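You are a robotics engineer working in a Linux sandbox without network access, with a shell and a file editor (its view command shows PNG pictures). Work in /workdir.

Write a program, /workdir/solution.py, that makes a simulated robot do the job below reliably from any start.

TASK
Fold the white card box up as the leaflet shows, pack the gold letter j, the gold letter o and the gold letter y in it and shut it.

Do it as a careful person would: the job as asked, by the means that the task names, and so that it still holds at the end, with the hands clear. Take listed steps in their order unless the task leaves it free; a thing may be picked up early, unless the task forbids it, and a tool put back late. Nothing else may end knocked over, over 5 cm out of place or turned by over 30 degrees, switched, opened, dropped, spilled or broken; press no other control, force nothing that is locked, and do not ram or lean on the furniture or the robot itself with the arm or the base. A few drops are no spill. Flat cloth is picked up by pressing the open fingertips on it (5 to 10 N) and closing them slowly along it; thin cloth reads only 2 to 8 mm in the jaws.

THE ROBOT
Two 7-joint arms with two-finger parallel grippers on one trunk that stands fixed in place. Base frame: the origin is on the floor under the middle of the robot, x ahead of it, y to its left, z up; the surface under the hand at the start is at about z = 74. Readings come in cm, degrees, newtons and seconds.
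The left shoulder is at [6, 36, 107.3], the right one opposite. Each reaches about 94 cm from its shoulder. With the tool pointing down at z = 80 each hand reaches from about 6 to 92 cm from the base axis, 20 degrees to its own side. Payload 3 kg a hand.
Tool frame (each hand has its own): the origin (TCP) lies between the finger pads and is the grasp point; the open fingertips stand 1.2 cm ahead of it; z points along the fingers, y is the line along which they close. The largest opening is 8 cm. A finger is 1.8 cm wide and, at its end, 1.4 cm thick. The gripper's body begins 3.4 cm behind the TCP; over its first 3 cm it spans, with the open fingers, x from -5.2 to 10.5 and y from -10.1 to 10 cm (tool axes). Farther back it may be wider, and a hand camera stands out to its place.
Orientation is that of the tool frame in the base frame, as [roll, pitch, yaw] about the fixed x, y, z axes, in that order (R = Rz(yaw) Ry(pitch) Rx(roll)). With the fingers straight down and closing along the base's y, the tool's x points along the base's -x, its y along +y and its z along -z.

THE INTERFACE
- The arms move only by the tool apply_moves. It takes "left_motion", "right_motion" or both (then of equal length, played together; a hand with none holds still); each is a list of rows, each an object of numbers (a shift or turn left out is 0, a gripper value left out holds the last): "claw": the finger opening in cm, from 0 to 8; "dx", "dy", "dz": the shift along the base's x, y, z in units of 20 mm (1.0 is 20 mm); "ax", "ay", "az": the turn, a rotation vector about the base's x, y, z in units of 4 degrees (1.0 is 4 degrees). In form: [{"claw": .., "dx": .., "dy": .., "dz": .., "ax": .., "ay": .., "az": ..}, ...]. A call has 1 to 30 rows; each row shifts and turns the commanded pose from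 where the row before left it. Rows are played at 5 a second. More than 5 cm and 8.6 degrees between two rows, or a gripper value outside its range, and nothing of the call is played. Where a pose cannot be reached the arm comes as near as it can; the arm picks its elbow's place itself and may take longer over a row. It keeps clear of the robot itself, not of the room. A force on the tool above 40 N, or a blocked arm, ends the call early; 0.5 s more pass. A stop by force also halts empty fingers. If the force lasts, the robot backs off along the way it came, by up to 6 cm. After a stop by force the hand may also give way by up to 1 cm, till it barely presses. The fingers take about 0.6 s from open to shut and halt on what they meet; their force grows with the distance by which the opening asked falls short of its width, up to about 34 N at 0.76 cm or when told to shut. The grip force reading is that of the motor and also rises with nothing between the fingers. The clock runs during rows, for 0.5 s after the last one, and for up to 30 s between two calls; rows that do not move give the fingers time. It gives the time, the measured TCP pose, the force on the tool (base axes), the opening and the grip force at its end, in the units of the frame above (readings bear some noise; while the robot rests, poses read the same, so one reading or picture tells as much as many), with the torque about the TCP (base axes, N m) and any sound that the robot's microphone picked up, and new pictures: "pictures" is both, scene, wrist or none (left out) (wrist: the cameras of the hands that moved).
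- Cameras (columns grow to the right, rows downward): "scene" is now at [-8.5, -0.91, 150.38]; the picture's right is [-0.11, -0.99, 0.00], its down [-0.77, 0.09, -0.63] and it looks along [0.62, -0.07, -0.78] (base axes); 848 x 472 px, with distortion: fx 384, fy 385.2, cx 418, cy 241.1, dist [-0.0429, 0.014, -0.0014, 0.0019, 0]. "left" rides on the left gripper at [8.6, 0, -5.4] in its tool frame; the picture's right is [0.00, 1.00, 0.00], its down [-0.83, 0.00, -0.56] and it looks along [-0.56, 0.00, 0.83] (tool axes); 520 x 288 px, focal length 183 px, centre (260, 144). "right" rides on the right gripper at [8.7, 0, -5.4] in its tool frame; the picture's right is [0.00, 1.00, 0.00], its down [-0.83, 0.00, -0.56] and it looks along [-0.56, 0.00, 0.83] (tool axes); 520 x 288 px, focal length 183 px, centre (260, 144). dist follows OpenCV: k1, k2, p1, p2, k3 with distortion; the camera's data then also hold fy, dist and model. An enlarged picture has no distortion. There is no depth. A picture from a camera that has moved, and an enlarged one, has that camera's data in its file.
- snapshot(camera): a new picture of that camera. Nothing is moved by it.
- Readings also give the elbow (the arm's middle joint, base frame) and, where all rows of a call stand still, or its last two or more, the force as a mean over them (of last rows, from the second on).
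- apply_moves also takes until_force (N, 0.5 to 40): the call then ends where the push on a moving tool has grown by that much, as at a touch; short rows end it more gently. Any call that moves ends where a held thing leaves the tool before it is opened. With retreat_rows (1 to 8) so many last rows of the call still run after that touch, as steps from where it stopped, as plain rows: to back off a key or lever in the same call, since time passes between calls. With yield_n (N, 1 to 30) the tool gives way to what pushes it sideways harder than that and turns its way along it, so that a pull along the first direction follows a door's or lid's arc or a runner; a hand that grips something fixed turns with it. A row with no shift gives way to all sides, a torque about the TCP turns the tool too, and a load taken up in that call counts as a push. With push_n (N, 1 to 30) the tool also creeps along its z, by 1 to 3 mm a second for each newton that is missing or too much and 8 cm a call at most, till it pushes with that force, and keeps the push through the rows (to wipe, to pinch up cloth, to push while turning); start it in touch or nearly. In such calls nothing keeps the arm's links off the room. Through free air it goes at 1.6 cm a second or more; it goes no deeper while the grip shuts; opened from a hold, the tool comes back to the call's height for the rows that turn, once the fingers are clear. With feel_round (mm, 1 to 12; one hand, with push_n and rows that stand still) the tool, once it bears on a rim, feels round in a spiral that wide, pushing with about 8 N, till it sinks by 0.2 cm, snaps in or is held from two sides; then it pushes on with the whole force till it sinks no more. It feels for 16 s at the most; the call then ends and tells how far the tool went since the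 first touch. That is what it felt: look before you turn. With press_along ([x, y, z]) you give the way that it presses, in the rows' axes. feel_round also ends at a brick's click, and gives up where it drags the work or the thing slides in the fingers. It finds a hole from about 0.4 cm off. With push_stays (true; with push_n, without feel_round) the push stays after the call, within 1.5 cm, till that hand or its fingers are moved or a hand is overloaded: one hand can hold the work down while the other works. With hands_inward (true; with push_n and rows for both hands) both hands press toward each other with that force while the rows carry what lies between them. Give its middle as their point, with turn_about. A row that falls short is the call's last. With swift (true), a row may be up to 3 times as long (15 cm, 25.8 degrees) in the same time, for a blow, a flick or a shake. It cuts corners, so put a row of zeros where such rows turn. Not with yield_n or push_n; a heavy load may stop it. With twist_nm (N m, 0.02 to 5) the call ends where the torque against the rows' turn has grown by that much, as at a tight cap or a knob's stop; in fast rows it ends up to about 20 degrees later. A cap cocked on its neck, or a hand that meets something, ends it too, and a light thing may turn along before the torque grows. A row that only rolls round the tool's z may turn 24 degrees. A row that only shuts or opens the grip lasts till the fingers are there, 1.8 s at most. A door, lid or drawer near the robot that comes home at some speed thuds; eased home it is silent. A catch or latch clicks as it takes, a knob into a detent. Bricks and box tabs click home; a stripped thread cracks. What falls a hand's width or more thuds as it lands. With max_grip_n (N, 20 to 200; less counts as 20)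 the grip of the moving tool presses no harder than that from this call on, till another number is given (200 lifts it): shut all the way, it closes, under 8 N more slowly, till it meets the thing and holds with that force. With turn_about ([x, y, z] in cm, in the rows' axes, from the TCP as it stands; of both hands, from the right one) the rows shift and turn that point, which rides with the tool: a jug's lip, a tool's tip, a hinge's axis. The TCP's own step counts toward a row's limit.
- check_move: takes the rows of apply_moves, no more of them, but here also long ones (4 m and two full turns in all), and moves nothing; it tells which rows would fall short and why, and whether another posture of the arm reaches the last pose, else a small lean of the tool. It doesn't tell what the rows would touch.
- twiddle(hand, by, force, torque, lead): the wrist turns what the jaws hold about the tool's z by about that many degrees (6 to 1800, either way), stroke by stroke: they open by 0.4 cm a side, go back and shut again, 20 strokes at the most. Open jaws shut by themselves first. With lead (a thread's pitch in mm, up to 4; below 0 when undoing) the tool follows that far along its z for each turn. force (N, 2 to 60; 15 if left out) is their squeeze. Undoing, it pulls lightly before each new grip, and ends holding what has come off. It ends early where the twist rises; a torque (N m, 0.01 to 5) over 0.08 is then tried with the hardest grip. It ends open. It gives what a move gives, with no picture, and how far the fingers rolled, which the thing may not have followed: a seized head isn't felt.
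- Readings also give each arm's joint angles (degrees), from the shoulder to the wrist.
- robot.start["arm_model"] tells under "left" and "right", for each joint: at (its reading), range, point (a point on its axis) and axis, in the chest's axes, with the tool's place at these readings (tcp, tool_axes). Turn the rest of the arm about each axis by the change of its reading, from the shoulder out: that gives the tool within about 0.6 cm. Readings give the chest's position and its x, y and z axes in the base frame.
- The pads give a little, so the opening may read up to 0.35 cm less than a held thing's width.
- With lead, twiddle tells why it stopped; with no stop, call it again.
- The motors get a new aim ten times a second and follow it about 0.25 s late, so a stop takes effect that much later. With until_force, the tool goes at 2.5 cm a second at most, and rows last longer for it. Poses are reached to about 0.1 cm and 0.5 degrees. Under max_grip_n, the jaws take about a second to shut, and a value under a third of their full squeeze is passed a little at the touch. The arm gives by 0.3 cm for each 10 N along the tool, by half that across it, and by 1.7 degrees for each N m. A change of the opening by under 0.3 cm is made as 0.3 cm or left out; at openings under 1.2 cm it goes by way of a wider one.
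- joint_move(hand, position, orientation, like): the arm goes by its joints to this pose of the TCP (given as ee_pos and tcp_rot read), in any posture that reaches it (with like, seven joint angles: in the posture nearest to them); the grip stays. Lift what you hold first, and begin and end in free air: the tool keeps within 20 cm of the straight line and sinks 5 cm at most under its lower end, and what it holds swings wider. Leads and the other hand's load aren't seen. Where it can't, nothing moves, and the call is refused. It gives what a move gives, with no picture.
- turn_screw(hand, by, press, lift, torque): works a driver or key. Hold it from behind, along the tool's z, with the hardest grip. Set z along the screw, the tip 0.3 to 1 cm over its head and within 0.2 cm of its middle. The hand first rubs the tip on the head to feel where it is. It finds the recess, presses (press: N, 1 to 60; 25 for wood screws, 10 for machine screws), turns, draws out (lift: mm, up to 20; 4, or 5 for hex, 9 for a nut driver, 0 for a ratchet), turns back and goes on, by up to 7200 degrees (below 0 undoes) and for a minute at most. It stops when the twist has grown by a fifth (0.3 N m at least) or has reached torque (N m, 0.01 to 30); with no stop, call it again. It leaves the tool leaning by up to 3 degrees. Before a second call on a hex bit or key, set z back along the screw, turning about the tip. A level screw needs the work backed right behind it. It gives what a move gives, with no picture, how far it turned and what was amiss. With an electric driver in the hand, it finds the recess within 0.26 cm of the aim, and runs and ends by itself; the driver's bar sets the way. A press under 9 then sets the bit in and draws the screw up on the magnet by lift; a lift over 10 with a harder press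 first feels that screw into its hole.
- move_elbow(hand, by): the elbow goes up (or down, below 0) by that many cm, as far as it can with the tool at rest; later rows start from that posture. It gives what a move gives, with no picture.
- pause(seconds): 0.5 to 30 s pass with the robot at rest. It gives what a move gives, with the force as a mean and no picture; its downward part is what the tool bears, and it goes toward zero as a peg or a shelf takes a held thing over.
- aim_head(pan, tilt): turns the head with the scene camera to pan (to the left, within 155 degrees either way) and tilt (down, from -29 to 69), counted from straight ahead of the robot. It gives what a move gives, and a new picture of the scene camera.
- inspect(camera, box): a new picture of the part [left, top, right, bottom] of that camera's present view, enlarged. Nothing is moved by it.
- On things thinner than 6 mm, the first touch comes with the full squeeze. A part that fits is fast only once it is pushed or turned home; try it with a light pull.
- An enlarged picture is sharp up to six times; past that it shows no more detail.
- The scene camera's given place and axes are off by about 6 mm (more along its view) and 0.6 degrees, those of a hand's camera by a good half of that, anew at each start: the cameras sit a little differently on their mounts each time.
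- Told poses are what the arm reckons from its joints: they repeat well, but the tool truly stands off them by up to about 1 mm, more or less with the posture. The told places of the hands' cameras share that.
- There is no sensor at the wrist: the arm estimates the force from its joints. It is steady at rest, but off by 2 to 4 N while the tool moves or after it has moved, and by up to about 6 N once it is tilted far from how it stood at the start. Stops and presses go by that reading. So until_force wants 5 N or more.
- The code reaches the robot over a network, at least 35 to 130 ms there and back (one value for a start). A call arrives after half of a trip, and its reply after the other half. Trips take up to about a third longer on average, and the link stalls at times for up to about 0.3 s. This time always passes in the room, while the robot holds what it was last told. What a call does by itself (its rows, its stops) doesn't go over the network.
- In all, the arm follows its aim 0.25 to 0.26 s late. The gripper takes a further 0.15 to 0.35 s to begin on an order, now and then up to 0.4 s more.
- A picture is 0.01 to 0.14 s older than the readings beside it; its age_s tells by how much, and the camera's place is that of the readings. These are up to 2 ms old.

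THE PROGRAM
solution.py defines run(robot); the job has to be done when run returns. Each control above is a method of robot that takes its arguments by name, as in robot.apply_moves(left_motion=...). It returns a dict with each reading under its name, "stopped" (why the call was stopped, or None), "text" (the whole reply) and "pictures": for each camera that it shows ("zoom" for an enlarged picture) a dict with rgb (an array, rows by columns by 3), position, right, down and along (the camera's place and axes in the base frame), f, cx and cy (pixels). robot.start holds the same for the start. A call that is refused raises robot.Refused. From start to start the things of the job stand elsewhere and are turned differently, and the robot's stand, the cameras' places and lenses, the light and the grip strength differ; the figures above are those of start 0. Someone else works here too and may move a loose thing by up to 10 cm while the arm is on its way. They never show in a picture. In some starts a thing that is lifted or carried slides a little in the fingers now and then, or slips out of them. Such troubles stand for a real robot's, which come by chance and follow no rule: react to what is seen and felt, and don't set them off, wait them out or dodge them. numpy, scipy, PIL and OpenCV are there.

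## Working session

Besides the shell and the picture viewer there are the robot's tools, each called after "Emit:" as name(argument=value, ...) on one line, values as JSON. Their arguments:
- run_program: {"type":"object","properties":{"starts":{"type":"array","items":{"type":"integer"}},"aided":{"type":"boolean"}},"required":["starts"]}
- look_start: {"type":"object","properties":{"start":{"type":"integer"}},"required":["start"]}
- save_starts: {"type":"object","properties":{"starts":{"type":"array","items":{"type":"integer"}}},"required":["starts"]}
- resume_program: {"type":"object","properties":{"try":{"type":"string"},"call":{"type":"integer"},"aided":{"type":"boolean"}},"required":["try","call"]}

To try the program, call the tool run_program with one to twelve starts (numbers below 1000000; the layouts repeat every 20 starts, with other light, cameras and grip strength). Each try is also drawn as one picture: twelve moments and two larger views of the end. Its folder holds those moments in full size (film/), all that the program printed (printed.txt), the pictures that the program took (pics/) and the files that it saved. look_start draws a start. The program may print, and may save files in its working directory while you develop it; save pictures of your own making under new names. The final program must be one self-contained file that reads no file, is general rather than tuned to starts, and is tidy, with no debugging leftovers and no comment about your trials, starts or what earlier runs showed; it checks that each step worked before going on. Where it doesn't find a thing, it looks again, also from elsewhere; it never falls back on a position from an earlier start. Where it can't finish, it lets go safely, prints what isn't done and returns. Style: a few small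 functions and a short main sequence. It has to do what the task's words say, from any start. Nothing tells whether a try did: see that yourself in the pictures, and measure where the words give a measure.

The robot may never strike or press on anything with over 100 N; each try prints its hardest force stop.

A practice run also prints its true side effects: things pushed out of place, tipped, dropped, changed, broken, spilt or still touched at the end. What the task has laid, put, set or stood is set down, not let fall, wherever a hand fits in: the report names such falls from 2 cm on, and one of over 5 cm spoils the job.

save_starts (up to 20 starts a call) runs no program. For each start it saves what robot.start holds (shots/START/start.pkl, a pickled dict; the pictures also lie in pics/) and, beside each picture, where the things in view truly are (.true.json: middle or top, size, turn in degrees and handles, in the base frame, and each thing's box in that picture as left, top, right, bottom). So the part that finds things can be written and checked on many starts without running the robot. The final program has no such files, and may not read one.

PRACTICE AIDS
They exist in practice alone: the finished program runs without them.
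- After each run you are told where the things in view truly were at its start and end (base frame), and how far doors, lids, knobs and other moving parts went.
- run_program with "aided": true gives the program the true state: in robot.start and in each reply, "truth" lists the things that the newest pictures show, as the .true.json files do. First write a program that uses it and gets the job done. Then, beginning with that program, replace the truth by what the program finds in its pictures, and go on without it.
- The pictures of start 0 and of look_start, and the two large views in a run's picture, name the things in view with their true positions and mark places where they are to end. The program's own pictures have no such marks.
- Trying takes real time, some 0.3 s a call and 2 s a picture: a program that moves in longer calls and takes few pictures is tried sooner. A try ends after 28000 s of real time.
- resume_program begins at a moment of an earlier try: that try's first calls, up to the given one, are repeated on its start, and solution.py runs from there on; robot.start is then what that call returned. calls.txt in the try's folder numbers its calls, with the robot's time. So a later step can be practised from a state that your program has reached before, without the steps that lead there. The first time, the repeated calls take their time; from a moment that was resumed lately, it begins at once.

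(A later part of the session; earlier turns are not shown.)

```bash
cd /workdir; cat src/a_model.py src/b_vision.py src/d_motion.py
```

```text
"""Fold the card mailer box, pack the letters j, o and y in it, and shut it.

Lengths are in cm and angles in degrees. Work is planned in the box's frame: the origin lies on the
board under the middle of the box's floor, u (X) points away from the robot, v (Y) points from the
back wall with the lid to the front wall, and Z is up. A side is FAR (+u) or NEAR (-u).
"""
import re
from typing import NamedTuple

import cv2
import numpy as np
from scipy.ndimage import map_coordinates
from scipy.spatial.transform import Rotation

X, Y, Z = np.eye(3)
FAR, NEAR = 1, -1
FRONT, BACK = 1, -1
SIDES = (FAR, NEAR)
TABLE_HEIGHT = 74.0
TRIES = 4


class Trouble(Exception):
    """A step did not go as it should."""


def turn(axis, degrees):
    return Rotation.from_rotvec(np.radians(degrees) * np.asarray(axis, float))


def swing(start, end, degrees):
    """The unit vector that is turned from the direction start toward the direction end."""
    return np.cos(np.radians(degrees)) * start + np.sin(np.radians(degrees)) * end


# ---------------------------------------------------------------- the blank

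HALF_CARD = 0.15
SIDE_U, WALL_V, EAR_V, LID_U, TAB_U = 8.65, 8.15, 7.83, 8.2, 3.0
SIDE, WALL, LID, FLAP = 5.35, 5.32, 15.27, 4.41
LID_V = -WALL_V - WALL
BACK_HINGE = np.array([0, -WALL_V, HALF_CARD])
LID_HINGE = BACK_HINGE + WALL * Z


def blank_panels():
    """name: (parent, direction away from the hinge, flat outline that starts on the hinge)."""
    def band(v0, u0, v1, u1):
        return [(-u0, v0), (u0, v0), (u1, v1), (-u1, v1)]

    panels = {
        'floor': (None, Y, band(-WALL_V, SIDE_U, WALL_V, SIDE_U)),
        'front': ('floor', Y, band(WALL_V, 8.8, 13.46, 8.8)),
        'rim': ('front', Y, band(13.46, 8.4, 14.16, 8.4)),
        'inner': ('rim', Y, band(14.16, 8.4, 19.25, 8.15)),
        'back': ('floor', -Y, band(-WALL_V, 8.8, LID_V, 8.8)),
        'lid': ('back', -Y, band(LID_V, LID_U, LID_V - LID, LID_U)),
        'flap': ('lid', -Y, band(LID_V - LID, 7.7, LID_V - LID - FLAP, 6.55)),
    }
    wing = [(0.7, 0), (0.85, 0.9), (1.5, 1.7), (2.6, 2.7), (3.8, 3.5), (5.5, 4.45), (12.8, 4.45), (14.5, 0)]
    ear = [(9.0, EAR_V), (13.8, EAR_V), (13.8, 11.8), (12.8, 13.8), (9.0, 13.8)]
    for s in SIDES:
        side = [(SIDE_U, -EAR_V), (14.0, -EAR_V), (14.0, EAR_V), (SIDE_U, EAR_V)]
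        panels['side', s] = ('floor', s * X, [(s * u, v) for u, v in side])
        panels['wing', s] = ('lid', s * X, [(s * (LID_U + d), LID_V - a) for a, d in wing])
        for end in (FRONT, BACK):
            panels['ear', s, end] = (('side', s), end * Y, [(s * u, end * v) for u, v in ear])
    return {name: (parent, out, np.array([(u, v, HALF_CARD) for u, v in outline]))
            for name, (parent, out, outline) in panels.items()}


def outline_samples(outline):
    """Points along a flat outline, with their tangents and outward normals."""
    points, normals = [], []
    for a, b in zip(outline, np.roll(outline, -1, axis=0)):
        length = np.linalg.norm(b - a)
        normal = np.cross(b - a, Z) / length
        count = int(length / 0.7)
        for i in range(count):
            points.append(a + (b - a) * (i + 0.5) / count)
            normals.append(normal * np.sign(normal @ (a - outline.mean(axis=0))))
    return np.array(points), np.cross(Z, normals), np.array(normals)


PANELS = blank_panels()
EDGES = {name: outline_samples(outline) for name, (_, _, outline) in PANELS.items()}


def placements(shape):
    """(rotation matrix, shift) of each panel in the base frame, for a pose and fold angles."""
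    placed = {None: (turn(Z, shape['yaw']).as_matrix(), np.array([shape['x'], shape['y'], shape['z']]))}
    for name, (parent, out, outline) in PANELS.items():
        fold = cv2.Rodrigues(np.radians(shape.get(name, 0.0)) * np.array([out[1], -out[0], 0]))[0]
        matrix, shift = placed[parent]
        placed[name] = matrix @ fold, shift + matrix @ (outline[0] - fold @ outline[0])
    return placed


# ---------------------------------------------------------------- vision

LOOSE_POSE = {'x': 2, 'y': 2, 'yaw': 2}


class View:
    """One picture; maps points of the base frame to its pixels."""

    def __init__(self, camera, picture):
        self.camera, self.picture = camera, picture
        self.rgb = picture['rgb'].astype(np.float32)
        self.axes = np.array([picture[k] for k in ('right', 'down', 'along')])
        self.eye = np.array(picture['position'])

    def pixels(self, points, shape):
        """shape[camera, 0..5] is the error of the camera's mount: a shift and a turn."""
        error = np.array([shape.get((self.camera, i), 0.0) for i in range(6)])
        local = ((points - self.eye) @ self.axes.T - error[:3]) @ cv2.Rodrigues(np.radians(error[3:]))[0]
        depth = np.maximum(local[..., 2], 1e-3)
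        x, y = np.clip(local[..., 0] / depth, -3, 3), np.clip(local[..., 1] / depth, -3, 3)
        k1, k2, p1, p2, k3 = self.picture.get('dist', np.zeros(5))
        r2 = x * x + y * y
        radial = 1 + r2 * (k1 + r2 * (k2 + r2 * k3))
        x, y = (x * radial + 2 * p1 * x * y + p2 * (r2 + 2 * x * x),
                y * radial + 2 * p2 * x * y + p1 * (r2 + 2 * y * y))
        f = self.picture['f']
        return np.stack([self.picture['cx'] + f * x, self.picture['cy'] + self.picture.get('fy', f) * y], -1) - 0.5

    def colours(self, pixels):
        """Red, green and blue at these pixels; nan outside the picture."""
        at = [pixels[..., 1], pixels[..., 0]]
        return np.array([map_coordinates(self.rgb[..., c], at, order=1, cval=np.nan) + 3 for c in range(3)])

    def plan(self, shape, us, vs, height):
        """The colours on a level grid in the box's frame; rows run along u and columns along v."""
        grid = us[:, None, None] * X + vs[None, :, None] * Y + height * Z
        matrix, shift = placements(shape)[None]
        return self.colours(self.pixels(grid @ matrix.T + shift, shape))


def hidden(points, eye, placed):
    """Which points lie behind a panel of the box."""
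    covered = np.zeros(len(points), bool)
    for name, (rim, _, normals) in EDGES.items():
        matrix, shift = placed[name]
        start, ends = (eye - shift) @ matrix, (points - shift) @ matrix
        share = (HALF_CARD - start[2]) / (ends[:, 2] - start[2])
        hits = start + share[:, None] * (ends - start)
        inside = (hits @ normals.T < (rim * normals).sum(axis=1)).all(axis=1)
        covered |= inside & (share > 0) & (share < 0.999)
    return covered


def rims(view, placed):
    """Points on the rims of the faces that look toward the camera, with tangents and outward normals."""
    points, tangents, normals = [], [], []
    for name, (rim, tangent, normal) in EDGES.items():
        matrix, shift = placed[name]
        rim = rim @ matrix.T + shift
        points.append(rim + HALF_CARD * matrix[:, 2] * np.sign(matrix[:, 2] @ (view.eye - rim[0])))
        tangents.append(tangent @ matrix.T)
        normals.append(normal @ matrix.T)
    return np.vstack(points), np.vstack(tangents), np.vstack(normals)


def match_edges(view, shape, span, samples=8):
    """Looks for a step in brightness or tint within span cm of each rim point.

    Returns the pixels found, the rims' normals in the picture, which points are visible and which matched.
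    """
    placed = placements(shape)
    points, tangents, normals = rims(view, placed)
    pixels, along, outward = view.pixels(np.array([points, points + 0.1 * tangents, points + 0.1 * normals]), shape)
    across = (along - pixels)[:, ::-1] * [1, -1]
    across /= np.linalg.norm(across, axis=1, keepdims=True) + 1e-9
    across *= np.sign((across * (outward - pixels)).sum(axis=1))[:, None]
    reach = np.maximum(span * view.picture['f'] / np.maximum((points - view.eye) @ view.axes[2], 1), 1.5)
    shares = np.linspace(-1, 1, 2 * samples + 1)
    spots = pixels[:, None] + (reach[:, None] * across)[:, None] * shares[:, None]
    inner, outer = view.colours(spots - across[:, None]), view.colours(spots + across[:, None])
    red, _, blue = np.nan_to_num((inner - outer) / np.maximum(inner, outer))
    strength = np.hypot(np.maximum(blue, -0.6 * blue), blue - red)
    rows, peak = np.arange(len(points)), np.argmax((strength * np.exp(-0.6 * shares ** 2))[:, 1:-1], axis=1) + 1
    before, top, after = (strength[rows, peak + d] for d in (-1, 0, 1))
    share = shares[peak] + (after - before) / np.maximum(4 * top - 2 * before - 2 * after, 1e-6) / samples
    visible = np.isfinite(inner[0, :, samples]) & ~hidden(points, view.eye, placed)
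    return pixels + (share * reach)[:, None] * across, across, visible, visible & (np.abs(share) < 1) & (top > 0.12)


def off_card(view, shape):
    """Which points just within the rims are warmer or colder in tint than the card."""
    points, _, normals = rims(view, placements(shape))
    red, _, blue = view.colours(view.pixels(points - 0.7 * normals, shape))
    tint = np.log(blue / red)
    return np.abs(tint - np.nanmedian(tint) + 0.05) > 0.1


def agreement(views, shape):
    """How much of the pictures' edges a shape explains, less shares for rims that find no edge or no card."""
    score = 0
    for view in views:
        found, _, visible, matched = match_edges(view, shape, 0.35, samples=2)
        score += (len(np.unique(found[matched] // 4 @ [1, 1000])) - 0.15 * (visible & ~matched).sum()
                  - 0.5 * off_card(view, shape).sum())
    return score


def fit(views, shape, spreads, spans):
    """Adjusts the entries of shape that spreads names, each within its spread, to the edges seen."""
    keys = list(spreads)
    sigma = np.array([spreads[k] for k in keys])
    values = start = np.array([shape.get(k, 0.0) for k in keys])

    def shaped(values):
        return {**shape, **dict(zip(keys, values))}

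    def misses(values, matches):
        trial = shaped(values)
        placed = placements(trial)
        pixels = [view.pixels(rims(view, placed)[0], trial) for view in views]
        return np.concatenate([((p - found) * across).sum(axis=1)[matched]
                               for p, (found, across, _, matched) in zip(pixels, matches)])

    for span in spans:
        matches = [match_edges(view, shaped(values), span) for view in views]
        miss = misses(values, matches)
        slopes = np.stack([(misses(values + 0.01 * d, matches) - miss) / 0.01 for d in np.diag(sigma)], axis=1)
        change = np.zeros(len(keys))
        for tolerance in np.geomspace(1 + 3 * span, 0.7, 8):
            weights = 1 / (1 + ((miss + slopes @ change) / tolerance) ** 2) ** 2
            change = -np.linalg.solve(slopes.T * weights @ slopes + np.eye(len(keys)),
                                      slopes.T * weights @ miss + (values - start) / sigma)
        values = values + change * sigma
    return shaped(values)


def track(views, shape, folds):
    """The box's shape after a step that nudged it and was meant to make these folds ({hinge: angle} each)."""
    def best(changes):
        return max(({**shape, **change} for change in changes), key=lambda trial: agreement(views, trial))

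    pose = {'x': 0.5, 'y': 0.5, 'yaw': 2}
    shape = fit(views, shape, pose, (1.2, 0.8, 0.4))
    for angles in folds:
        shares = np.linspace(0, 105 / max(angles.values()), 61 if 'lid' in angles else 27)
        shape = best({name: share * angle for name, angle in angles.items()} for share in shares)
        for name in list(angles)[1:]:
            shape = best({name: shape[name] + change} for change in range(-21, 22, 3))
    return fit(views, shape, {**pose, **{name: 3 for name in PANELS if name != 'floor'}}, (0.6, 0.4, 0.25, 0.2))


def search_box(view, shape, reach):
    """The pose, within reach of the given one, at which the box's outline best parts card from wood."""
    cell, half = 0.5, 40
    origin = placements(shape)[None][1]
    steps = np.arange(-half - reach, half + reach + cell / 2, cell)
    red, _, blue = view.plan({**shape, 'yaw': 0}, steps, steps, 0)
    tint = np.clip(np.log(blue / red), -1, 0.1)
    tint = np.float32(np.nan_to_num(tint, nan=np.nanmedian(tint)))
    disc = cv2.getStructuringElement(cv2.MORPH_ELLIPSE, (7, 7))
    results = []
    for yaw in shape['yaw'] + np.arange(-30, 31, 2):
        placed = placements({**shape, 'yaw': yaw})
        card = np.zeros((int(2 * half / cell) + 1,) * 2, np.uint8)
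        for name, (_, _, outline) in PANELS.items():
            rays = outline @ placed[name][0].T + placed[name][1] - view.eye
            corners = view.eye + rays * (origin - view.eye)[2] / rays[:, 2:] - origin
            cv2.fillConvexPoly(card, np.int32(np.round((corners[:, 1::-1] + half) / cell)), 1)
        within, around = card - cv2.erode(card, disc), cv2.dilate(card, disc) - card
        pattern = np.float32(within / within.sum() - around / around.sum())
        _, score, _, (column, row) = cv2.minMaxLoc(cv2.matchTemplate(tint, pattern, cv2.TM_CCORR))
        results.append((score, origin[0] + row * cell - reach, origin[1] + column * cell - reach, yaw))
    score, x, y, yaw = max(results)
    return {**shape, 'x': x, 'y': y, 'yaw': yaw} if score > 0.1 else None


def locate(views, shape):
    """The pose, a few cm around a rough one, that fits these pictures best."""
    starts = [shape] + [search_box(view, shape, 6) or shape for view in views]
    return max((fit(views, start, LOOSE_POSE, (2, 1.2, 0.8)) for start in starts),
               key=lambda trial: agreement(views, trial))


# ---------------------------------------------------------------- motion

FINGER_END, FINGER_HALF, FINGER_THICK = 1.2, 0.9, 1.35
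LEFT_SHOULDER = np.array([6, 36, 107.3])
READY = {'left': ([50, 16, 98], [-65, 53, 98, 133, -57, 71, 65]),
         'right': ([50, -30, 98], [-89, 54, 103, 140, -57, 70, 49])}


class Pose(NamedTuple):
    """The TCP's place, the tool's rotation, and the opening to ask for (None keeps it)."""
    at: np.ndarray
    facing: Rotation
    claw: float = None

    def moved(self, shift):
        return self._replace(at=self.at + shift)

    def up(self, height):
        return self.moved(height * Z)

    def back(self, distance):
        return self.moved(self.facing.apply(-distance * Z))

    def opened(self, claw):
        return self._replace(claw=claw)

    def turned(self, rotation, pivot=np.zeros(3)):
        return Pose(pivot + rotation.apply(self.at - pivot), rotation * self.facing, self.claw)


def facing(yaw=0, lean_u=0, lean_v=0):
    """Fingers down, closing along v at yaw 0; the wrist leans toward +u and +v."""
    return turn(X, -lean_v) * turn(Y, lean_u) * turn(Z, yaw) * turn(Y, 180)


def tips_at(point, rotation, claw, x=0.0, y=0.0):
    """The pose that puts the spot (x, y) of the fingertips' plane on a point."""
    return Pose(np.array(point, float) - rotation.apply([x, y, FINGER_END]), rotation, claw)


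def shut_tips_at(point, rotation, *directions):
    """The pose in which the shut fingertips reach just up to a point in each of these directions."""
    reach = sum(d * (np.abs(rotation.inv().apply(d)) @ [FINGER_HALF, FINGER_THICK, 0]) for d in directions)
    return tips_at(point - reach, rotation, 0)


def against(hinge, flat, inward, angle, radius, rotation):
    """Shut fingertips against the outer face of a panel that is folded from flat toward inward."""
    normal = swing(inward, -flat, angle)
    return shut_tips_at(hinge + radius * swing(flat, inward, angle) - HALF_CARD * normal, rotation, normal)


def difference(start, end):
    return end.at - start.at, (end.facing * start.facing.inv()).as_rotvec(degrees=True)


def even_steps(starts, ways, step):
    """Cuts the hands' ways into poses that lie one row apart, so that they end each leg together."""
    tracks = [[start] for start in starts]
    for leg in range(max(map(len, ways))):
        goals = [way[min(leg, len(way) - 1)] for way in ways]
        gaps = [difference(track[-1], goal) for track, goal in zip(tracks, goals)]
        count = 1 + int(max(max(np.linalg.norm(d) / step, np.linalg.norm(a) / 8.4) for d, a in gaps))
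        for track, goal, (shift, angle) in zip(tracks, goals, gaps):
            track += [Pose(goal.at - left * shift, turn(angle, -left) * goal.facing, goal.claw)
                      for left in np.linspace(1, 0, count + 1)[1:]]
    return tracks


def row_between(start, end):
    shift, angle = difference(start, end)
    row = dict(zip(('dx', 'dy', 'dz', 'ax', 'ay', 'az'), map(float, [*shift / 2, *angle / 4])))
    return row if end.claw is None else {**row, 'claw': float(end.claw)}


class Hand:
    """One arm; end is the end of the box that it works from. Poses are in the box's frame."""

    def __init__(self, bench, name, end):
        self.bench, self.name, self.end = bench, name, end
        self.aim = self.measured()

    def reading(self, name):
        return self.bench.reply[f'{self.name}_{name}']

    def measured(self):
        return Pose(np.array(self.reading('ee_pos')), Rotation.from_euler('xyz', self.reading('tcp_rot'), degrees=True))

    def pose(self):
        origin, rotation = self.bench.frame()
        return self.measured().moved(-origin).turned(rotation.inv())

    def settle(self, stopped):
        """Takes the measured pose as the commanded one after a stop, or if a free hand is off it."""
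        off = np.linalg.norm(self.aim.at - self.measured().at)
        if stopped or off > 1.5 or (off > 0.2 and np.linalg.norm(self.reading('contact_force')) < 5.5):
            self.aim = self.measured()

    def go(self, *poses, **options):
        self.bench.move({self: poses}, **options)

    def get_ready(self):
        """Goes to a posture with the elbow out, in which the two arms have room for each other."""
        position, joints = READY[self.name]
        self.bench.reply = self.bench.robot.joint_move(
            hand=self.name, position=position, orientation=[180, 0, 180], like=joints)
        self.settle(True)

    def touch_down(self, pose, above=0.5, below=1.6):
        """Lowers the hand through a pose until it touches; returns how far above the pose that is."""
        self.go(pose.up(above))
        self.go(pose.up(-below), step=0.15, until_force=6)
        return self.pose().at[2] - pose.at[2]

    def press(self, force):
        """Presses down, and goes on pressing until this hand is moved again."""
        self.go(self.pose(), hold=5, push_n=force, push_stays=True, press_along=[0, 0, -1])

    def pinch(self, pose, what, least=0.1):
        self.go(pose.opened(0), step=0.3, hold=4)
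        if self.reading('finger_gap') < least:
            raise Trouble(f'the fingers missed {what}')

    def rise(self, height):
        pose = self.pose()
        if pose.at[2] < height:
            self.go(pose.up(height - pose.at[2]))

    def back_off(self):
        """Lets go of what the fingers hold and draws them out."""
        self.go(self.pose().opened(min(self.reading('finger_gap') + 2, 8)), hold=2)
        self.go(self.pose().back(7))


class Arms:
    """The two hands, and the frame of the box that they work in."""

    def __init__(self, robot):
        self.robot, self.reply, self.clicks = robot, robot.start, 0
        self.shape = {'x': 60.0, 'y': 0.0, 'z': TABLE_HEIGHT + 1, 'yaw': 0.0}
        self.hands = self.left, self.right = Hand(self, 'left', FRONT), Hand(self, 'right', BACK)

    def frame(self):
        return np.array([self.shape[k] for k in 'xyz']), turn(Z, self.shape['yaw'])

    def wait(self, seconds):
        self.reply = self.robot.pause(seconds=seconds)

    def move(self, ways, step=3.0, hold=0, **options):
        """Leads hands through their poses by at most step cm a row, then rests for hold rows."""
        origin, rotation = self.frame()
        hands = list(ways)
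        ahead = [[pose.turned(rotation).moved(origin) for pose in way] for way in ways.values()]
        ahead = [way + [way[-1].opened(None)] * hold for way in ahead]
        while ahead[0]:
            tracks = even_steps([hand.aim for hand in hands], ahead, step)
            rows = {f'{hand.name}_motion': [row_between(*pair) for pair in zip(track, track[1:31])]
                    for hand, track in zip(hands, tracks)}
            self.reply = self.robot.apply_moves(**rows, **options)
            self.clicks += self.reply['text'].count('click')
            stopped = self.reply['stopped'] or ''
            for hand, track in zip(hands, tracks):
                hand.aim = track[:31][-1]
                hand.settle(stopped or 'push_n' in options)
            if 'as much as was asked' in stopped:
                return
            if stopped and 'held thing' not in stopped:
                raise Trouble(stopped)
            next_row = int(re.search(r'row (\d+)', stopped)[1]) if stopped else 31
            ahead = [track[next_row:] for track in tracks]
```

```bash
cd /workdir; cat src/e_bench.py src/f_fold.py
```

```text
class Bench(Arms):
    """The arms together with what the cameras tell of the box: its pose and fold angles."""

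    def angle(self, *hinges):
        return sum(self.shape.get(name, 0.0) for name in hinges)

    def slid(self, shift, yaw=0):
        """Notes that the box was slid and turned."""
        origin, rotation = self.frame()
        x, y, _ = origin + rotation.apply(shift)
        self.shape.update(x=x, y=y, yaw=self.shape['yaw'] + yaw)

    def views(self):
        return [View(camera, picture) for camera, picture in self.reply['pictures'].items()]

    def left_view(self):
        return View('left', self.reply['pictures']['left'])

    def park(self, yaw=90, u=0):
        """Lifts both hands, elbows out, to where their cameras overlook the box, and returns their views."""
        lookouts = {self.left: [Pose(np.array([u, 14, 22]), facing(-yaw, 0, 8), 8)],
                    self.right: [Pose(np.array([u, -25, 25]), facing(yaw, 0, -8), 8)]}
        for hand in self.hands:
            hand.rise(12)
        self.move(lookouts, hold=2, pictures='wrist')
        if min(hand.reading('joint angles')[1] for hand in self.hands) < 48:
            self.get_ready()
            self.move(lookouts, hold=2, pictures='wrist')
        return self.views()

    def get_ready(self):
        self.right.get_ready()
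        self.left.get_ready()

    def search(self, reach):
        """Finds the box roughly with the head camera, turning the head until it is seen."""
        self.get_ready()
        for pan in (-10, -40, 20):
            self.reply = self.robot.aim_head(pan=pan, tilt=52)
            shape = search_box(*self.views(), self.shape, reach)
            if shape:
                self.shape = fit(self.views(), shape, LOOSE_POSE, (1.2, 0.6, 0.4))
                return
        raise Trouble('the box is nowhere to be seen')

    def survey(self):
        """Feels the height of the flat blank, then fits its pose and the hand cameras' mounts."""
        self.search(50)
        floor = tips_at([0, -3, 2 * HALF_CARD], facing(), 0)
        self.shape['z'] += self.right.touch_down(floor, above=4, below=3) - 0.07
        self.right.rise(15)
        self.search(12)
        views = self.park(0, -4) + self.park(170, 4) + self.park()
        mounts = {(hand.name, i): 0.3 for hand in self.hands for i in range(6)}
        self.shape = fit(views, locate(self.views(), self.shape), {**LOOSE_POSE, **mounts}, (2, 1.2, 0.8, 0.4, 0.25, 0.2))
        self.agreed = agreement(self.views(), self.shape)
        self.white = np.median(self.left_view().plan(self.shape, np.arange(-6, 7), np.arange(-6, 7), 0), axis=(1, 2))

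    def look(self, *folds):
        """Updates the box's pose and angles after a step that was meant to make these folds.

        Where the pictures fit much worse than the last ones did, the box is searched for anew.
        """
        views = self.park()
        self.shape = tracked = track(views, self.shape, folds)
        if agreement(views, tracked) < 0.6 * self.agreed:
            self.search(20)
            views = self.park()
            found = track(views, locate(views, self.shape), folds)
            self.shape = max(tracked, found, key=lambda shape: agreement(views, shape))
        self.agreed = agreement(views, self.shape)

    def let_go(self):
        self.right.back_off()
        self.left.back_off()


# ---------------------------------------------------------------- walls

def pin(hand, u, v, rotation):
    """Holds the blank down with the open fingertips."""
    pose = tips_at([u, v, 2 * HALF_CARD], rotation, 8, x=FINGER_HALF)
    hand.go(pose.up(7))
    hand.touch_down(pose, below=0.9)
    hand.press(25)


def peel(hand, hinge, out, length, rotation, start, end):
    """Lifts a panel by friction: a fingertip pushes lightly on its edge and follows its arc."""
    def at(offset):
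        return shut_tips_at(hinge + offset, rotation, -out, -Z)

    beside = at((length + 0.7) * out)
    hand.go(beside.up(7))
    board = max(hand.touch_down(beside, above=2) + 0.06, -0.6)
    if board > 0.35:
        raise Trouble('something is in the way beside the edge')
    edge = length * swing(out, Z, start)
    touching = at(edge @ out * out + board * Z)
    hand.go(beside.up(board))
    for force in (7, 5):
        hand.go(touching.moved(-0.8 * out), step=0.1, until_force=force)
        early = (hand.pose().at - touching.at) @ out
        if early < 0.22:
            break
    error = early * out + (board - edge[2]) * Z
    hand.go(*[at(error + (length - 0.2) * swing(out, Z, a)) for a in np.linspace(start, end, end // 6 + 1)],
            step=0.6, hold=1)
    hand.go(at((length + 1) * swing(out, Z, end)), at((length + 1) * (out + Z)), step=2)


def room_on_board(bench):
    """How far the wood reaches beyond the near edge of the box's floor."""
    us = -SIDE_U - np.arange(0.8, 8, 0.25)
    red, _, blue = bench.left_view().plan(bench.shape, us, np.arange(15, 19), 0) / bench.white[:, None, None]
    return 0.25 * np.cumprod(np.median(blue / red, axis=1) < 0.9).sum()


def pull_closer(bench):
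    """Draws the blank toward the robot by its far edge, to make room in front of the leaflet."""
    hand, distance = bench.right, np.clip(min(bench.shape['x'] - 49, room_on_board(bench)), 1.5, 5)
    behind = tips_at([14.7, -3, 0], facing(0, -17), 8, x=FINGER_HALF)
    hand.go(behind.up(7))
    behind = behind.up(hand.touch_down(behind) + 0.04)
    end = behind.moved(-distance * X)
    hand.go(behind, end.moved(-0.7 * X), end, end.up(2), step=0.4)
    bench.slid(-distance * X)


def lift_side(bench, side):
    if side == FAR:
        pin(bench.left, -8, 5.5, facing(-90, 0, 20))
    else:
        bench.right.go(Pose(np.array([-11, -8, 14]), facing(20, 12), 0))
        pin(bench.left, 3.5, 6, facing(-110, 0, 15))
    peel(bench.right, np.array([side * SIDE_U, 3, 0]), side * X, SIDE, facing(15, -6 * side), bench.angle(('side', side)), 60)


def stand_side(bench, side):
    """Folds a lifted side far past upright and holds it there, so that it springs back to upright."""
    def rotation(angle):
        return facing(10, side * (angle / 20 - 7), -8)

    def under(u, z, angle):
        return shut_tips_at(np.array([side * u, 2, z]), rotation(angle), -side * X, -Z)

    def behind(angle):
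        return against(np.array([side * SIDE_U, 2, HALF_CARD]), side * X, Z, angle, 3.8, rotation(angle))

    hand = bench.right
    pin(bench.left, 0, 17, facing(-90, 0, 18))
    hand.go(under(14.6, 10, 0), under(14.6, 1.3, 0))
    hand.go(under(13.4, 1.4, 0), under(12.7, 2.4, 20), under(11.4, 3.6, 40), under(10.1, 4.2, 60),
            *map(behind, (95, 110, 125, 135)), behind(147).up(-0.4), step=0.7, hold=3)
    bench.wait(6)
    hand.go(behind(120), behind(95).up(0.5), under(10.5, 7.5, 50), step=1.5)


def across(hand, lean_u=0):
    """Fingers closing along u, with the wrist leaning away from the other hand."""
    return facing(-90, lean_u, 22) if hand.end == FRONT else facing(90, lean_u, -12)


def hold_side(hand, side):
    """Pinches a side wall near this hand's end of the box and presses it on the board."""
    pose = Pose(np.array([side * SIDE_U, hand.end * 4.5, 4.2]), across(hand), 4)
    outside = pose.moved(0.8 * side * X)
    hand.go(outside.up(6), outside)
    hand.pinch(pose, 'the side wall')
    hand.press(18)


def release_side(hand, side):
    pose = hand.pose().opened(4)
    hand.go(pose, pose.moved(0.8 * side * X), hold=1)
    hand.rise(10)


def fold_ear(bench, side, end):
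    folder, holder = bench.hands[::end]

    def behind(angle):
        return against(np.array([side * SIDE_U, end * EAR_V, 3.7]), end * Y, -side * X, angle, 3.9,
                       across(folder, -8 * side))

    hold_side(holder, side)
    folder.go(behind(-18).up(5), behind(-18))
    folder.go(*map(behind, np.linspace(-5, 150 if end == FRONT else 157, 10)), step=1, hold=4)
    bench.wait(4)
    folder.go(*map(behind, (110, 80, 60)), behind(60).up(5), step=2)
    release_side(holder, side)


def lift_inner_wall(bench):
    """Peels the inner wall up, at a place where no letter lies in the fingers' way."""
    from_gold = clearance(gold_map(bench, overlook(bench, *OVER_BOARD[0])))
    u = max((1.5, -1.5, 4.8, -4.8),
            key=lambda u: min(from_gold(np.array([(u + du, v) for du in (-1, 1) for v in (20, 21.5, 23)])), 1.5))
    side, length = int(np.sign(u)), 6.14 if abs(u) > TAB_U else 5.79
    hold_side(bench.right, side)
    peel(bench.left, np.array([u, WALL_V + WALL, 0]), Y, length, facing(-15, 0, -4), bench.angle('front', 'rim', 'inner'), 84)
    release_side(bench.right, side)


def raise_front_wall(bench):
    """Pushes the inner wall upright, pinches it and carries the front wall up by it."""
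    def at(v, z):
        return Pose(np.array([0, v, z]), facing(-180), 4)

    def carried(angle):
        return at(WALL_V, 4.3).moved(WALL * swing(Y, Z, angle)).opened(0)

    hand = bench.left
    hold_side(bench.right, FAR)
    hand.go(at(17.6, 9))
    hand.go(at(17.6, 3.4), at(16.6, 3.4), at(14.8, 5), at(12.4, 5), at(12.4, 4.3), carried(0).opened(1.5), step=1)
    hand.pinch(carried(0), 'the inner wall')
    hand.go(*map(carried, np.linspace(10, 88, 8)), step=0.7, hold=12)
    hand.go(*map(carried, (75, 60, 52)), carried(52).opened(3), step=1, hold=1)
    hand.rise(14)
    release_side(bench.right, FAR)


def lock_front_wall(bench):
    """Rolls the inner wall over with the open fingers, squeezes it, and works it down till its tabs click home.

    Each stroke presses the palm on the wall's top and rolls the shut hand inward, which draws the inner wall down.
    """
    def at(v, z, lean, gap):
        return tips_at([-4.7, v, z], facing(-180, 0, lean), gap, y=-gap / 2)

    hand, clicks = bench.left, bench.clicks
    hold_side(bench.right, FAR)
    hand.go(at(22.5, 12, 28, 4.8), at(22.5, 4.6, 28, 4.8))
    hand.go(at(19, 4.6, 28, 4.8), at(14, 3.7, 38, 4.8), at(11, 3.4, 40, 4.8), at(8.45, 3.6, 40, 4.8), step=1, hold=3)
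    hand.go(at(8.45, 3.2, 30, 4.5), at(8.45, 3, 20, 4.2), at(8.45, 2.8, 10, 3.8), at(8.45, 2.4, 5, 3.2), step=1, hold=3)
    hand.go(at(8.45, 1.3, 4, 3.2), at(8.4, 1.3, 4, 2.2), step=1, hold=3)
    hand.go(at(8.35, 1.3, 4, 1.6).opened(0), step=1, hold=3)
    for height in (1.4, 0.85, 0.75, 0.7, 0.65, 0.6):
        hand.go(at(8.35, 1.3, 4, 1).opened(1.3), at(8.35, height, 4, 1).opened(1.3), step=0.2, hold=3)
        hand.go(at(8.35, height, 4, 1).opened(0), hold=6)
        hand.go(at(8.35, height, -3, 1).opened(0), at(8.45, height + 0.1, -10, 1.1).opened(0), step=0.2, hold=2)
        if bench.clicks > clicks:
            break
    hand.go(at(8.4, 1.5, -5, 1).opened(2.5), at(8.3, 3, 0, 0.9).opened(2.5), hold=1)
    hand.rise(10)
    release_side(bench.right, FAR)


# ---------------------------------------------------------------- lid

LID_SAG = 1.3  # how far the lid's end droops when the box is tilted and it hangs free


def hold_front(hand):
    pose = Pose(np.array([-4.2, 7.85, 4.2]), facing(-180, -12), 3)
    hand.go(pose.up(6), pose)
    hand.pinch(pose, 'the front wall', least=0.5)
    return pose.opened(0)


def release_front(hand):
    hand.go(hand.pose().opened(3), hold=2)
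    hand.rise(10)


def move_box(bench, yaw, shift=np.zeros(3)):
    """Takes the box by its front wall, turns it to a yaw and slides it over the board."""
    change = yaw - bench.shape['yaw']
    if abs(change) > 2 or np.linalg.norm(shift) > 1:
        held = hold_front(bench.left)
        bench.left.go(*[held.turned(turn(Z, share * change)).moved(share * shift) for share in np.linspace(0, 1, 6)],
                      step=0.5, hold=1)
        bench.slid(shift, change)
        release_front(bench.left)
        bench.look()


def toward_shoulder(bench, point, reach):
    """The level shift that brings a point within this reach of the left shoulder."""
    origin, rotation = bench.frame()
    way = (rotation.inv().apply(LEFT_SHOULDER - origin) - point) * [1, 1, 0]
    return way * max(1 - reach / np.linalg.norm(way), 0)


def press_front(hand):
    """Presses the ends of the fingers on the front wall's outer edge, leaving room for the lid."""
    pose = tips_at([0, 8.3, 5.6], facing(-90, 0, 48), 8, x=0.15)
    hand.go(pose.up(4))
    hand.touch_down(pose, above=0.8, below=1)
    hand.press(15)


def lid_axes(bench):
    """The middle of the lid's hinge, the direction along the lid, and that of its inner face."""
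    hinge = BACK_HINGE + WALL * swing(-Y, Z, bench.angle('back'))
    slope = bench.angle('back', 'lid')
    return hinge, swing(-Y, Z, slope), swing(Z, Y, slope)


def on_flap(hinge, slope, claw=0):
    """Fingers on both faces of the flap, when it rises at this slope from its hinge."""
    return Pose(hinge + 5 * X + 2.9 * swing(-Y, Z, slope), facing(0, 0, slope - 90), claw)


def carrying_lid(angle, slope):
    """The flap's pinch with the back wall and the lid raised in line to an angle."""
    return on_flap(BACK_HINGE + (WALL + LID - min(angle / 120, 0.25)) * swing(-Y, Z, angle), slope)


def pinch_flap(hand, hinge, slope):
    pose = on_flap(hinge, slope, 8)
    hand.go(pose.back(6).up(6), pose.back(6))
    hand.go(pose, step=1.5)
    hand.pinch(pose, 'the flap')


def release_flap(hand, pose):
    hand.go(pose, pose.opened(7), step=2, hold=1)
    hand.go(pose.opened(7).back(7))


def take_flap(bench):
    """Pinches the flap; where it lies too low for that, the left hand tilts the box to offer it."""
    hinge, along, _ = lid_axes(bench)
    hinge, slope = hinge + LID * along, bench.angle('back', 'lid', 'flap')
    held = hold_front(bench.left)
    if slope < 20:
        pivot, tilt = 8.3 * Y, turn(X, -12)
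        hinge = pivot + tilt.apply(hinge - pivot) - LID_SAG * Z
        bench.left.go(held.turned(turn(X, -6), pivot), held.turned(tilt, pivot), step=0.7)
        pinch_flap(bench.right, hinge, 32)
        bench.move({bench.left: [held], bench.right: [carrying_lid(20, 36)]}, step=0.4)
    else:
        pinch_flap(bench.right, hinge, max(slope + 5, 32))
    bench.left.press(18)


def raise_lid(bench):
    def carried(angle):
        return carrying_lid(angle, min(angle + 12, 90))

    take_flap(bench)
    bench.right.go(*map(carried, np.linspace(30, 98, 13)), step=2, hold=12)
    bench.right.go(*map(carried, np.linspace(98, 58, 6)), step=2)
    release_flap(bench.right, carried(58))
    release_front(bench.left)


def yaw_for_wing(bench, side):
    """The yaw nearest to the box's own at which the right arm can get round a wing of the lid."""
    limit = ((59.5 if side == FAR else 55) - bench.shape['x']) / 0.62
    return side * min(side * bench.shape['yaw'], side * limit)


def fold_wing(bench, side):
    """Takes a wing of the raised lid between the fingers and turns it about its hinge."""
    hinge, along, inward = lid_axes(bench)

    def on_wing(angle, claw=0):
        out = swing(side * X, inward, angle)
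        x, z = swing(-out, along, 26), -swing(along, out, 26)
        return Pose(hinge + side * LID_U * X + 11.5 * along + 2.8 * out,
                    Rotation.from_matrix(np.c_[x, np.cross(z, x), z]), claw)

    hand = bench.right
    hold_front(bench.left)
    bench.left.press(18)
    around = on_wing(35, 8).moved(-1.3 * swing(inward, -side * X, 35))
    hand.go(on_wing(80, 8).moved(7 * along).up(3), around.moved(7 * along))
    hand.go(around, on_wing(35, 5), step=1.5)
    hand.pinch(on_wing(35), 'the wing')
    hand.go(*map(on_wing, np.linspace(45, 103, 7)), step=1, hold=8)
    hand.go(on_wing(90), on_wing(75), on_wing(70, 4), step=2, hold=1)
    hand.go(on_wing(80, 4).moved(7 * along).up(3), step=2)
    release_front(bench.left)


def fold_flap(bench):
    take_flap(bench)
    bench.right.go(*[carrying_lid(*pair) for pair in ((28, 52), (15, 70), (12, 90), (12, 110), (12, 127))],
                   step=1, hold=15)
    release_flap(bench.right, carrying_lid(12, 85))
    release_front(bench.left)


def crease_wing(bench, side):
    """One finger holds the lid on the board while the other sweeps the wing down onto it."""
    def at(inset, slope, gap, lean):
        spot = BACK_HINGE + side * (LID_U - inset) * X + 16 * swing(-Y, Z, slope) + HALF_CARD * Z
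        return tips_at(spot, facing(90, -side * lean, slope / 3), gap, y=side * (gap / 2 + FINGER_THICK))

    hand = bench.right
    hold_front(bench.left)
    bench.left.press(18)
    slopes = np.linspace(bench.angle('back', 'lid') + 8, 0, 5)
    hand.go(at(5, slopes[0], 8, 6).up(8), *[at(5, slope, 8, 6).up(0.8) for slope in slopes], step=2)
    depth = hand.touch_down(at(6.2, 0, 8, 6)) - 0.55
    for stage in (((7, 12), (6, 17), (5, 20)), ((4, 20), (3, 20), (2.4, 20))):
        hand.go(*[at(6.2, 0, *pair).up(depth) for pair in stage], step=0.25, hold=2)
    bench.wait(5)
    hand.go(at(6.2, 0, 2.4, 20).up(0.6), at(6.2, 0, 5, 20).up(0.6), at(5, 0, 8, 10).up(0.6), step=1, hold=1)
    hand.rise(12)
    release_front(bench.left)


def raise_folded_lid(bench):
    def carried(angle):
        return carrying_lid(angle, min(angle + 64, 140))

    hinge, along, _ = lid_axes(bench)
    press_front(bench.left)
    pinch_flap(bench.right, hinge + LID * along, bench.angle('back', 'lid', 'flap') + 4)
    bench.right.go(*map(carried, np.linspace(bench.angle('back', 'lid') + 8, 92, 12)), step=2, hold=20)
    bench.right.go(carried(75), carried(65), step=2)
    release_flap(bench.right, carried(55))


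def astride_lid(opening, play=0.0, yaw=0):
    """One fingertip holds the lid open by this angle, and the other stands behind the back wall with some play."""
    run = 8 * np.cos(np.radians(30)) - HALF_CARD - play
    spot = LID_HINGE + run * Y + (run * np.tan(np.radians(opening)) + HALF_CARD) * Z
    return tips_at(spot, facing(yaw, 0, -30), 8, y=4 * np.cos(np.radians(yaw)))


def swing_lid_over(hand):
    """Reaches under the raised lid, pushes it upright, tips it over the box and gets astride its hinge."""
    def at(point, x=-FINGER_HALF):
        return tips_at(point, facing(90, 0, -45), 8, x=x)

    def behind(opening):
        return at(LID_HINGE + 3.5 * swing(Y, Z, opening) + HALF_CARD * swing(Z, -Y, opening),
                  FINGER_HALF * np.sign(45 - opening))

    hand.go(at([0, -38, 20]), at([0, -36, 10]), at([0, -26, 7]))
    hand.go(*[at(-WALL_V * Y + 17.6 * swing(-Y, Z, angle)) for angle in np.linspace(26, 90, 9)], step=1.5)
    hand.go(at([0, -8.3, 7.3]), step=1, hold=10)
    hand.go(*map(behind, (90, 75, 60, 50, 42, 35)), *[astride_lid(36, 0.7, yaw) for yaw in (90, 60, 30, 0)],
            step=0.4, hold=2)


def shut_lid(bench):
    """The right hand lowers the lid while the left one steers the flap in; then it is pressed home."""
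    left, right = bench.hands

    def on_flap_face(opening, angle, radius=3.0):
        along = swing(Y, Z, opening)
        return against(LID_HINGE + LID * along, along, swing(-Z, Y, opening), angle, radius, across(left)).opened(8)

    def above(v, z, lean=22):
        return tips_at([0, v, z], facing(-90, 0, lean), 8, x=FINGER_HALF)

    if bench.angle('back', 'lid') < 130:
        press_front(left)
        swing_lid_over(right)
        left.go(left.pose().back(1), above(13, 7, 48))
    else:
        right.go(astride_lid(36, 0.7).up(8))
    left.go(above(13, 14, 30))
    right.go(astride_lid(29, 0.7), astride_lid(23), step=0.3)
    left.go(*[on_flap_face(24, angle) for angle in (40, 60, 75, 90, 100, 110)], step=0.8, hold=1)
    bench.move({left: [on_flap_face(18, 110), on_flap_face(13, 106, 2.6)],
                right: [astride_lid(16), astride_lid(11), astride_lid(6)]}, step=0.4, hold=1)
    left.go(above(11, 7), above(13, 12))
    right.go(astride_lid(-6), step=0.2, until_force=14)
    bench.wait(3)
    right.go(right.pose().moved(-0.5 * Y).up(1), right.pose().back(8))
```

```bash
cd /workdir; cat src/g_pack.py src/h_main.py; cat dev/build.sh
```

```text
# ---------------------------------------------------------------- letters

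class Letter(NamedTuple):
    """Centre lines of the strokes; grasps as (x, y, closing direction, width); (u, v, yaw) in the box."""
    strokes: list
    grasps: list
    slot: tuple


STROKE, LETTER_HEIGHT = 1.43, 1.6
SQUEEZED = 0.72  # the share of its width that a foam letter keeps in a light grip
PICKING_HEIGHT, LAYING_HEIGHT = 0.7, 1.25  # of the fingertips; lower in the box, the hand would meet the walls
LETTERS = {
    'j': Letter([[(1.52, 2.63), (1.52, -1.1), (1.28, -1.85), (0.73, -2.45), (0, -2.63), (-0.72, -2.45),
                  (-1.22, -1.95), (-1.53, -1.17)]],
                [(1.52, 0.9, 0, STROKE), (0.5, 0.04, 70, 7.0)], (-2.0, 3.5, -90)),
    'o': Letter([[(1.71 * np.cos(a), 2.63 * np.sin(a)) for a in np.linspace(0, 2 * np.pi, 25)]],
                [(0, 0, 0, 4.85), (0, 0, 90, 6.7)], (-1.4, -3.7, 90)),
    'y': Letter([[(0, -2.63), (0, 0)], [(-1.72, 2.6), (0, 0), (1.72, 2.6)]],
                [(0, -1.7, 0, STROKE), (0.86, 0, 72, 6.95), (-0.86, 0, 108, 6.95)], (4.5, -0.3, 0)),
}
PLAN_CELL = 0.13
PLAN_U, PLAN_V = np.arange(-30, 36, PLAN_CELL), np.arange(-12, 56, PLAN_CELL)
OVER_BOARD = [(2, 25, 26, -10), (-10, 30, 26, -10), (8, 18, 26, -20)]
OVER_BOX = [(0, 0, 20, 0)]
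HAND_OUTLINE = np.array([(x, y, 0) for x in (-2.5, 2.5) for y in (-10.2, -5, 5, 10.2)]
                        + [(-5.2, -3, 0), (-5.2, 3, 0), (10.8, -1.4, 0), (10.8, 1.4, 0)])


def gold_map(bench, view):
    """Where, in plan, the picture is gold both at a letter's foot and at its top."""
    gold = True
    for height in (0, LETTER_HEIGHT):
        _, green, blue = view.plan(bench.shape, PLAN_U, PLAN_V, height) / bench.white[:, None, None]
        gold = gold & (blue < 0.57 * green)
    return gold


def white_map(bench, view):
    """Where, in plan, white things stand (the box, the leaflet and the like) or nothing can be seen."""
    red, green, _ = view.plan(bench.shape, PLAN_U, PLAN_V, 0) / bench.white[:, None, None]
    tint = cv2.blur(np.nan_to_num(np.log(red / green)), (5, 5))
    return cv2.morphologyEx(np.uint8((tint > -0.05) & (tint < 0.11)), cv2.MORPH_OPEN, np.ones((13, 13))) > 0


def clearance(occupied):
    """A function that gives the least distance of points from the occupied cells; below 0 within them."""
    outside, inside = (cv2.distanceTransform(np.uint8(mask), cv2.DIST_L2, 3) for mask in (~occupied, occupied))
    distance = (np.minimum(outside, 100) - inside) * PLAN_CELL
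    return lambda points: map_coordinates(distance, ((points[:, :2] - [PLAN_U[0], PLAN_V[0]]) / PLAN_CELL).T,
                                          order=1, mode='nearest').min()


def find_letter(bench, view, name):
    """The (u, v, yaw) at which the letter's shape covers gold and little gold lies round it, or None."""
    gold = gold_map(bench, view)
    radius = int(3.9 / PLAN_CELL)
    disc = cv2.getStructuringElement(cv2.MORPH_ELLIPSE, (2 * radius + 1,) * 2)
    rows, columns = np.nonzero(cv2.erode(np.uint8(gold), np.ones((5, 5))))
    if not len(rows):
        return None
    area = np.pad(np.float32(gold), 2 * radius)[rows.min():rows.max() + 4 * radius, columns.min():columns.max() + 4 * radius]
    results = []
    for yaw in range(0, 360, 3):
        shape = np.zeros_like(disc)
        for stroke in LETTERS[name].strokes:
            line = np.array(stroke) @ turn(Z, yaw).as_matrix()[1::-1, :2].T / PLAN_CELL + radius
            cv2.polylines(shape, [np.int32(16 * line)], False, 1, round(STROKE / PLAN_CELL), shift=4)
        pattern = (2.0 * shape - disc) / shape.sum()
        _, score, _, (column, row) = cv2.minMaxLoc(cv2.matchTemplate(area, np.float32(pattern), cv2.TM_CCORR))
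        results.append((score, PLAN_U[0] + (rows.min() + row - radius) * PLAN_CELL,
                        PLAN_V[0] + (columns.min() + column - radius) * PLAN_CELL, yaw))
    score, *spot = max(results)
    return spot if score > 0.64 else None


def grasp_pose(spot, grasp, flip, height):
    """The hand on a letter that lies at spot, with its fingertips at this height and a little open."""
    u, v, yaw = spot
    x, y, direction, width = grasp
    return tips_at(np.array([u, v, height]) + turn(Z, yaw).apply([x, y, 0]),
                   facing(yaw + direction + 90 + flip), min(width + 1.6, 8))


def hand_yaw(pose):
    """The left hand's yaw, counted within the range through which its wrist can roll."""
    x, y, _ = pose.facing.apply(-X)
    return (np.degrees(np.arctan2(y, x)) + 305) % 360 - 305


def choose_grasp(name, spot, gold, white):
    """The (grasp, flip) that leaves the most room round the fingers and the hand; narrow ones first."""
    from_gold, from_white = clearance(gold), clearance(white)

    def merit(choice):
        pose = grasp_pose(spot, *choice, 0)
        fingers = [(x, s * (pose.claw / 2 + y), 0) for x in (-FINGER_HALF, FINGER_HALF)
                   for y in (0, FINGER_THICK) for s in (-1, 1)]
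        return (min(from_white(pose.at + pose.facing.apply(HAND_OUTLINE)), 3)
                + 10 * min(from_gold(pose.at + pose.facing.apply(fingers)), 0.3)
                - 0.2 * choice[0][3] - 0.2 * max(abs(hand_yaw(pose) + 120) - 120, 0) - 0.002 * abs(hand_yaw(pose) + 90))

    return max(((grasp, flip) for grasp in LETTERS[name].grasps for flip in (0, 180)), key=merit)


def halfway(point, start, end):
    """An upright pose at a point, through which the left wrist rolls the right way from start to end."""
    return Pose(np.array(point, float), facing((hand_yaw(start) + hand_yaw(end)) / 2))


def leaning(bench, pose):
    """The pose, with the wrist leaning toward the left shoulder where the arm cannot reach it upright."""
    return pose.turned(turn(np.cross(Z, toward_shoulder(bench, pose.at, 78.3)), 3.3), pose.at)


def picture_from(bench, *way):
    """The left hand's view at the end of a way."""
    bench.left.go(*way, hold=2, pictures='wrist')
    return bench.left_view()


def overlook(bench, u, v, height, lean):
    pose = Pose(np.array([u, v, height]), facing(-90, 0, lean), 8)
    return picture_from(bench, halfway([u / 2, v, 20], bench.left.pose(), pose), pose)


def seek_letter(bench, name, lookouts):
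    """Looks down from one place after another; returns the letter's spot and the view that shows it."""
    for lookout in lookouts:
        view = overlook(bench, *lookout)
        spot = find_letter(bench, view, name)
        if spot:
            return spot, view
    raise Trouble(f'the letter {name} is nowhere to be seen')


def holds_letter(hand):
    return hand.reading('grasp_force') > 2


def pick_letter(bench, name, spot, view):
    """Grips a letter lightly after a second look from close by; returns the hand's pose and the letter's spot."""
    hand = bench.left
    grasp, flip = choose_grasp(name, spot, gold_map(bench, view), white_map(bench, view))
    hover = grasp_pose(spot, grasp, flip, 9).opened(8)
    view = picture_from(bench, halfway([0, 20, 18], hand.pose(), hover),
                        hover._replace(at=np.array([min(hover.at[0], 3), hover.at[1], 14])), leaning(bench, hover))
    seen = find_letter(bench, view, name)
    if not seen or np.hypot(seen[0] - spot[0], seen[1] - spot[1]) > 1.5:
        raise Trouble('it is not where it was')
    upright = min((grasp_pose(seen, grasp, flip, PICKING_HEIGHT) for flip in (0, 180)),
                  key=lambda pose: abs(hand_yaw(pose) - hand_yaw(hover)))
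    pose = leaning(bench, upright)
    hand.go(pose.up(1.8), hold=1)
    hand.go(pose, step=0.5, until_force=8)
    if hand.pose().at[2] > pose.at[2] + 0.4:
        raise Trouble('the hand met something on its way down')
    hand.go(pose.opened(max(SQUEEZED * grasp[3] - 0.15, 1.05)), hold=4, max_grip_n=20)
    if not holds_letter(hand):
        raise Trouble('the fingers missed it')
    return upright.opened(None), seen


def carry_letter(bench, name, held, spot):
    """Carries a letter low over the board, lifts it over the front wall and brings it to its place."""
    hand = bench.left
    u, v, yaw = LETTERS[name].slot
    moved = held.moved([u - spot[0], v - spot[1], LAYING_HEIGHT - PICKING_HEIGHT])
    options = [moved.turned(turn(Z, yaw + flip - spot[2]), np.array([u, v, 0])) for flip in (0, 180)]
    place = options[0] if -215 < hand_yaw(options[0]) < 10 else options[1]
    low = held.up(2.3)
    gate = low._replace(at=np.array([0, 16, low.at[2]]))
    hand.go(leaning(bench, low), low.moved(min(3 - low.at[0], 0) * X), gate, gate.up(4.5),
            halfway([0, 11, gate.at[2] + 4.5], held, place), place.up(6.3), step=2, hold=1)
    if not holds_letter(hand):
        raise Trouble('it slipped out of the fingers')
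    hand.go(place.up(2))


def set_down(hand):
    """Lowers a letter that the fingers hold until it lies, then opens them a little and rises."""
    pose = hand.pose()
    if holds_letter(hand):
        hand.go(pose.up(LAYING_HEIGHT + FINGER_END - pose.at[2]), step=0.5, until_force=8)
    hand.go(hand.pose().opened(min(hand.reading('finger_gap') / SQUEEZED + 0.8, 8)), hold=3)
    hand.rise(11)


def pack(bench, name):
    """Puts a letter in the box, and tries again until the camera sees it lie there."""
    spot, view = seek_letter(bench, name, OVER_BOARD)
    for _ in range(2 * TRIES):
        try:
            carry_letter(bench, name, *pick_letter(bench, name, spot, view))
        except Trouble as trouble:
            print(f'While packing the letter {name}: {trouble}')
        set_down(bench.left)
        spot, view = seek_letter(bench, name, OVER_BOX + OVER_BOARD)
        if abs(spot[0]) < SIDE_U and abs(spot[1]) < WALL_V:
            return
    raise Trouble(f'could not pack the letter {name}')


# ---------------------------------------------------------------- the job

OPEN_LID = {'back': 34, 'lid': 5}


def fold(bench, action, angles, slack, *args, also=()):
    """Repeats an action until the cameras see its hinges at these angles, short by slack at most."""
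    what = action.__name__.replace('_', ' ')
    for _ in range(TRIES):
        try:
            action(bench, *args)
        except Trouble as trouble:
            print(f'While trying to {what}: {trouble}')
            bench.let_go()
        bench.look(*also, angles)
        if bench.angle(*angles) >= sum(angles.values()) - slack:
            return
    raise Trouble(f'could not {what}')


def fold_walls(bench):
    pull_closer(bench)
    bench.look()
    for side in (FAR, NEAR):
        fold(bench, lift_side, {('side', side): 28}, 9, side)
    for side in (NEAR, FAR):
        fold(bench, stand_side, {('side', side): 85}, 7, side)
    for side in (NEAR, FAR):
        for end in (FRONT, BACK):
            fold(bench, fold_ear, {('ear', side, end): 88}, 9, side, end)
    fold(bench, lift_inner_wall, {'front': 0, 'rim': 28, 'inner': 5}, 12)
    fold(bench, raise_front_wall, {'front': 45, 'rim': 32, 'inner': 3}, 30)
    fold(bench, lock_front_wall, {'front': 90, 'rim': 80, 'inner': 100}, 40)


def fold_lid(bench):
    move_box(bench, yaw_for_wing(bench, FAR))
    yaw = bench.shape['yaw']
    fold(bench, raise_lid, OPEN_LID, 14)
    for side in (FAR, NEAR):
        move_box(bench, yaw_for_wing(bench, side))
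        fold(bench, fold_wing, {('wing', side): 54}, 15, side, also=[OPEN_LID])
    move_box(bench, min(yaw, bench.shape['yaw']), toward_shoulder(bench, np.zeros(3), 75))
    fold(bench, fold_flap, {'flap': 63}, 18, also=[OPEN_LID])
    for side in (FAR, NEAR):
        fold(bench, crease_wing, {('wing', side): 87}, 8, side, also=[OPEN_LID])
    fold(bench, raise_folded_lid, OPEN_LID, 14)


def run(robot):
    bench = Bench(robot)
    try:
        bench.survey()
        fold_walls(bench)
        fold_lid(bench)
        for name in LETTERS:
            pack(bench, name)
        bench.look(OPEN_LID)
        fold(bench, shut_lid, {'back': 88, 'lid': 94}, 7)
    except (Trouble, robot.Refused) as trouble:
        print(f'Not finished: {trouble}')
        bench.let_go()
#!/bin/bash
# build.sh final | build.sh CHEAT(0/1) [extra file]
cd /workdir
if [ "$1" = final ]; then cat src/*.py > solution.py; else { cat src/*.py dev/debug.py; echo "CHEAT = $1"; [ -n "$2" ] && cat "$2"; } > solution.py; fi
python3 -m pyflakes solution.py 2>/dev/null | head; python3 -c "import ast;ast.parse(open('solution.py').read())"
```

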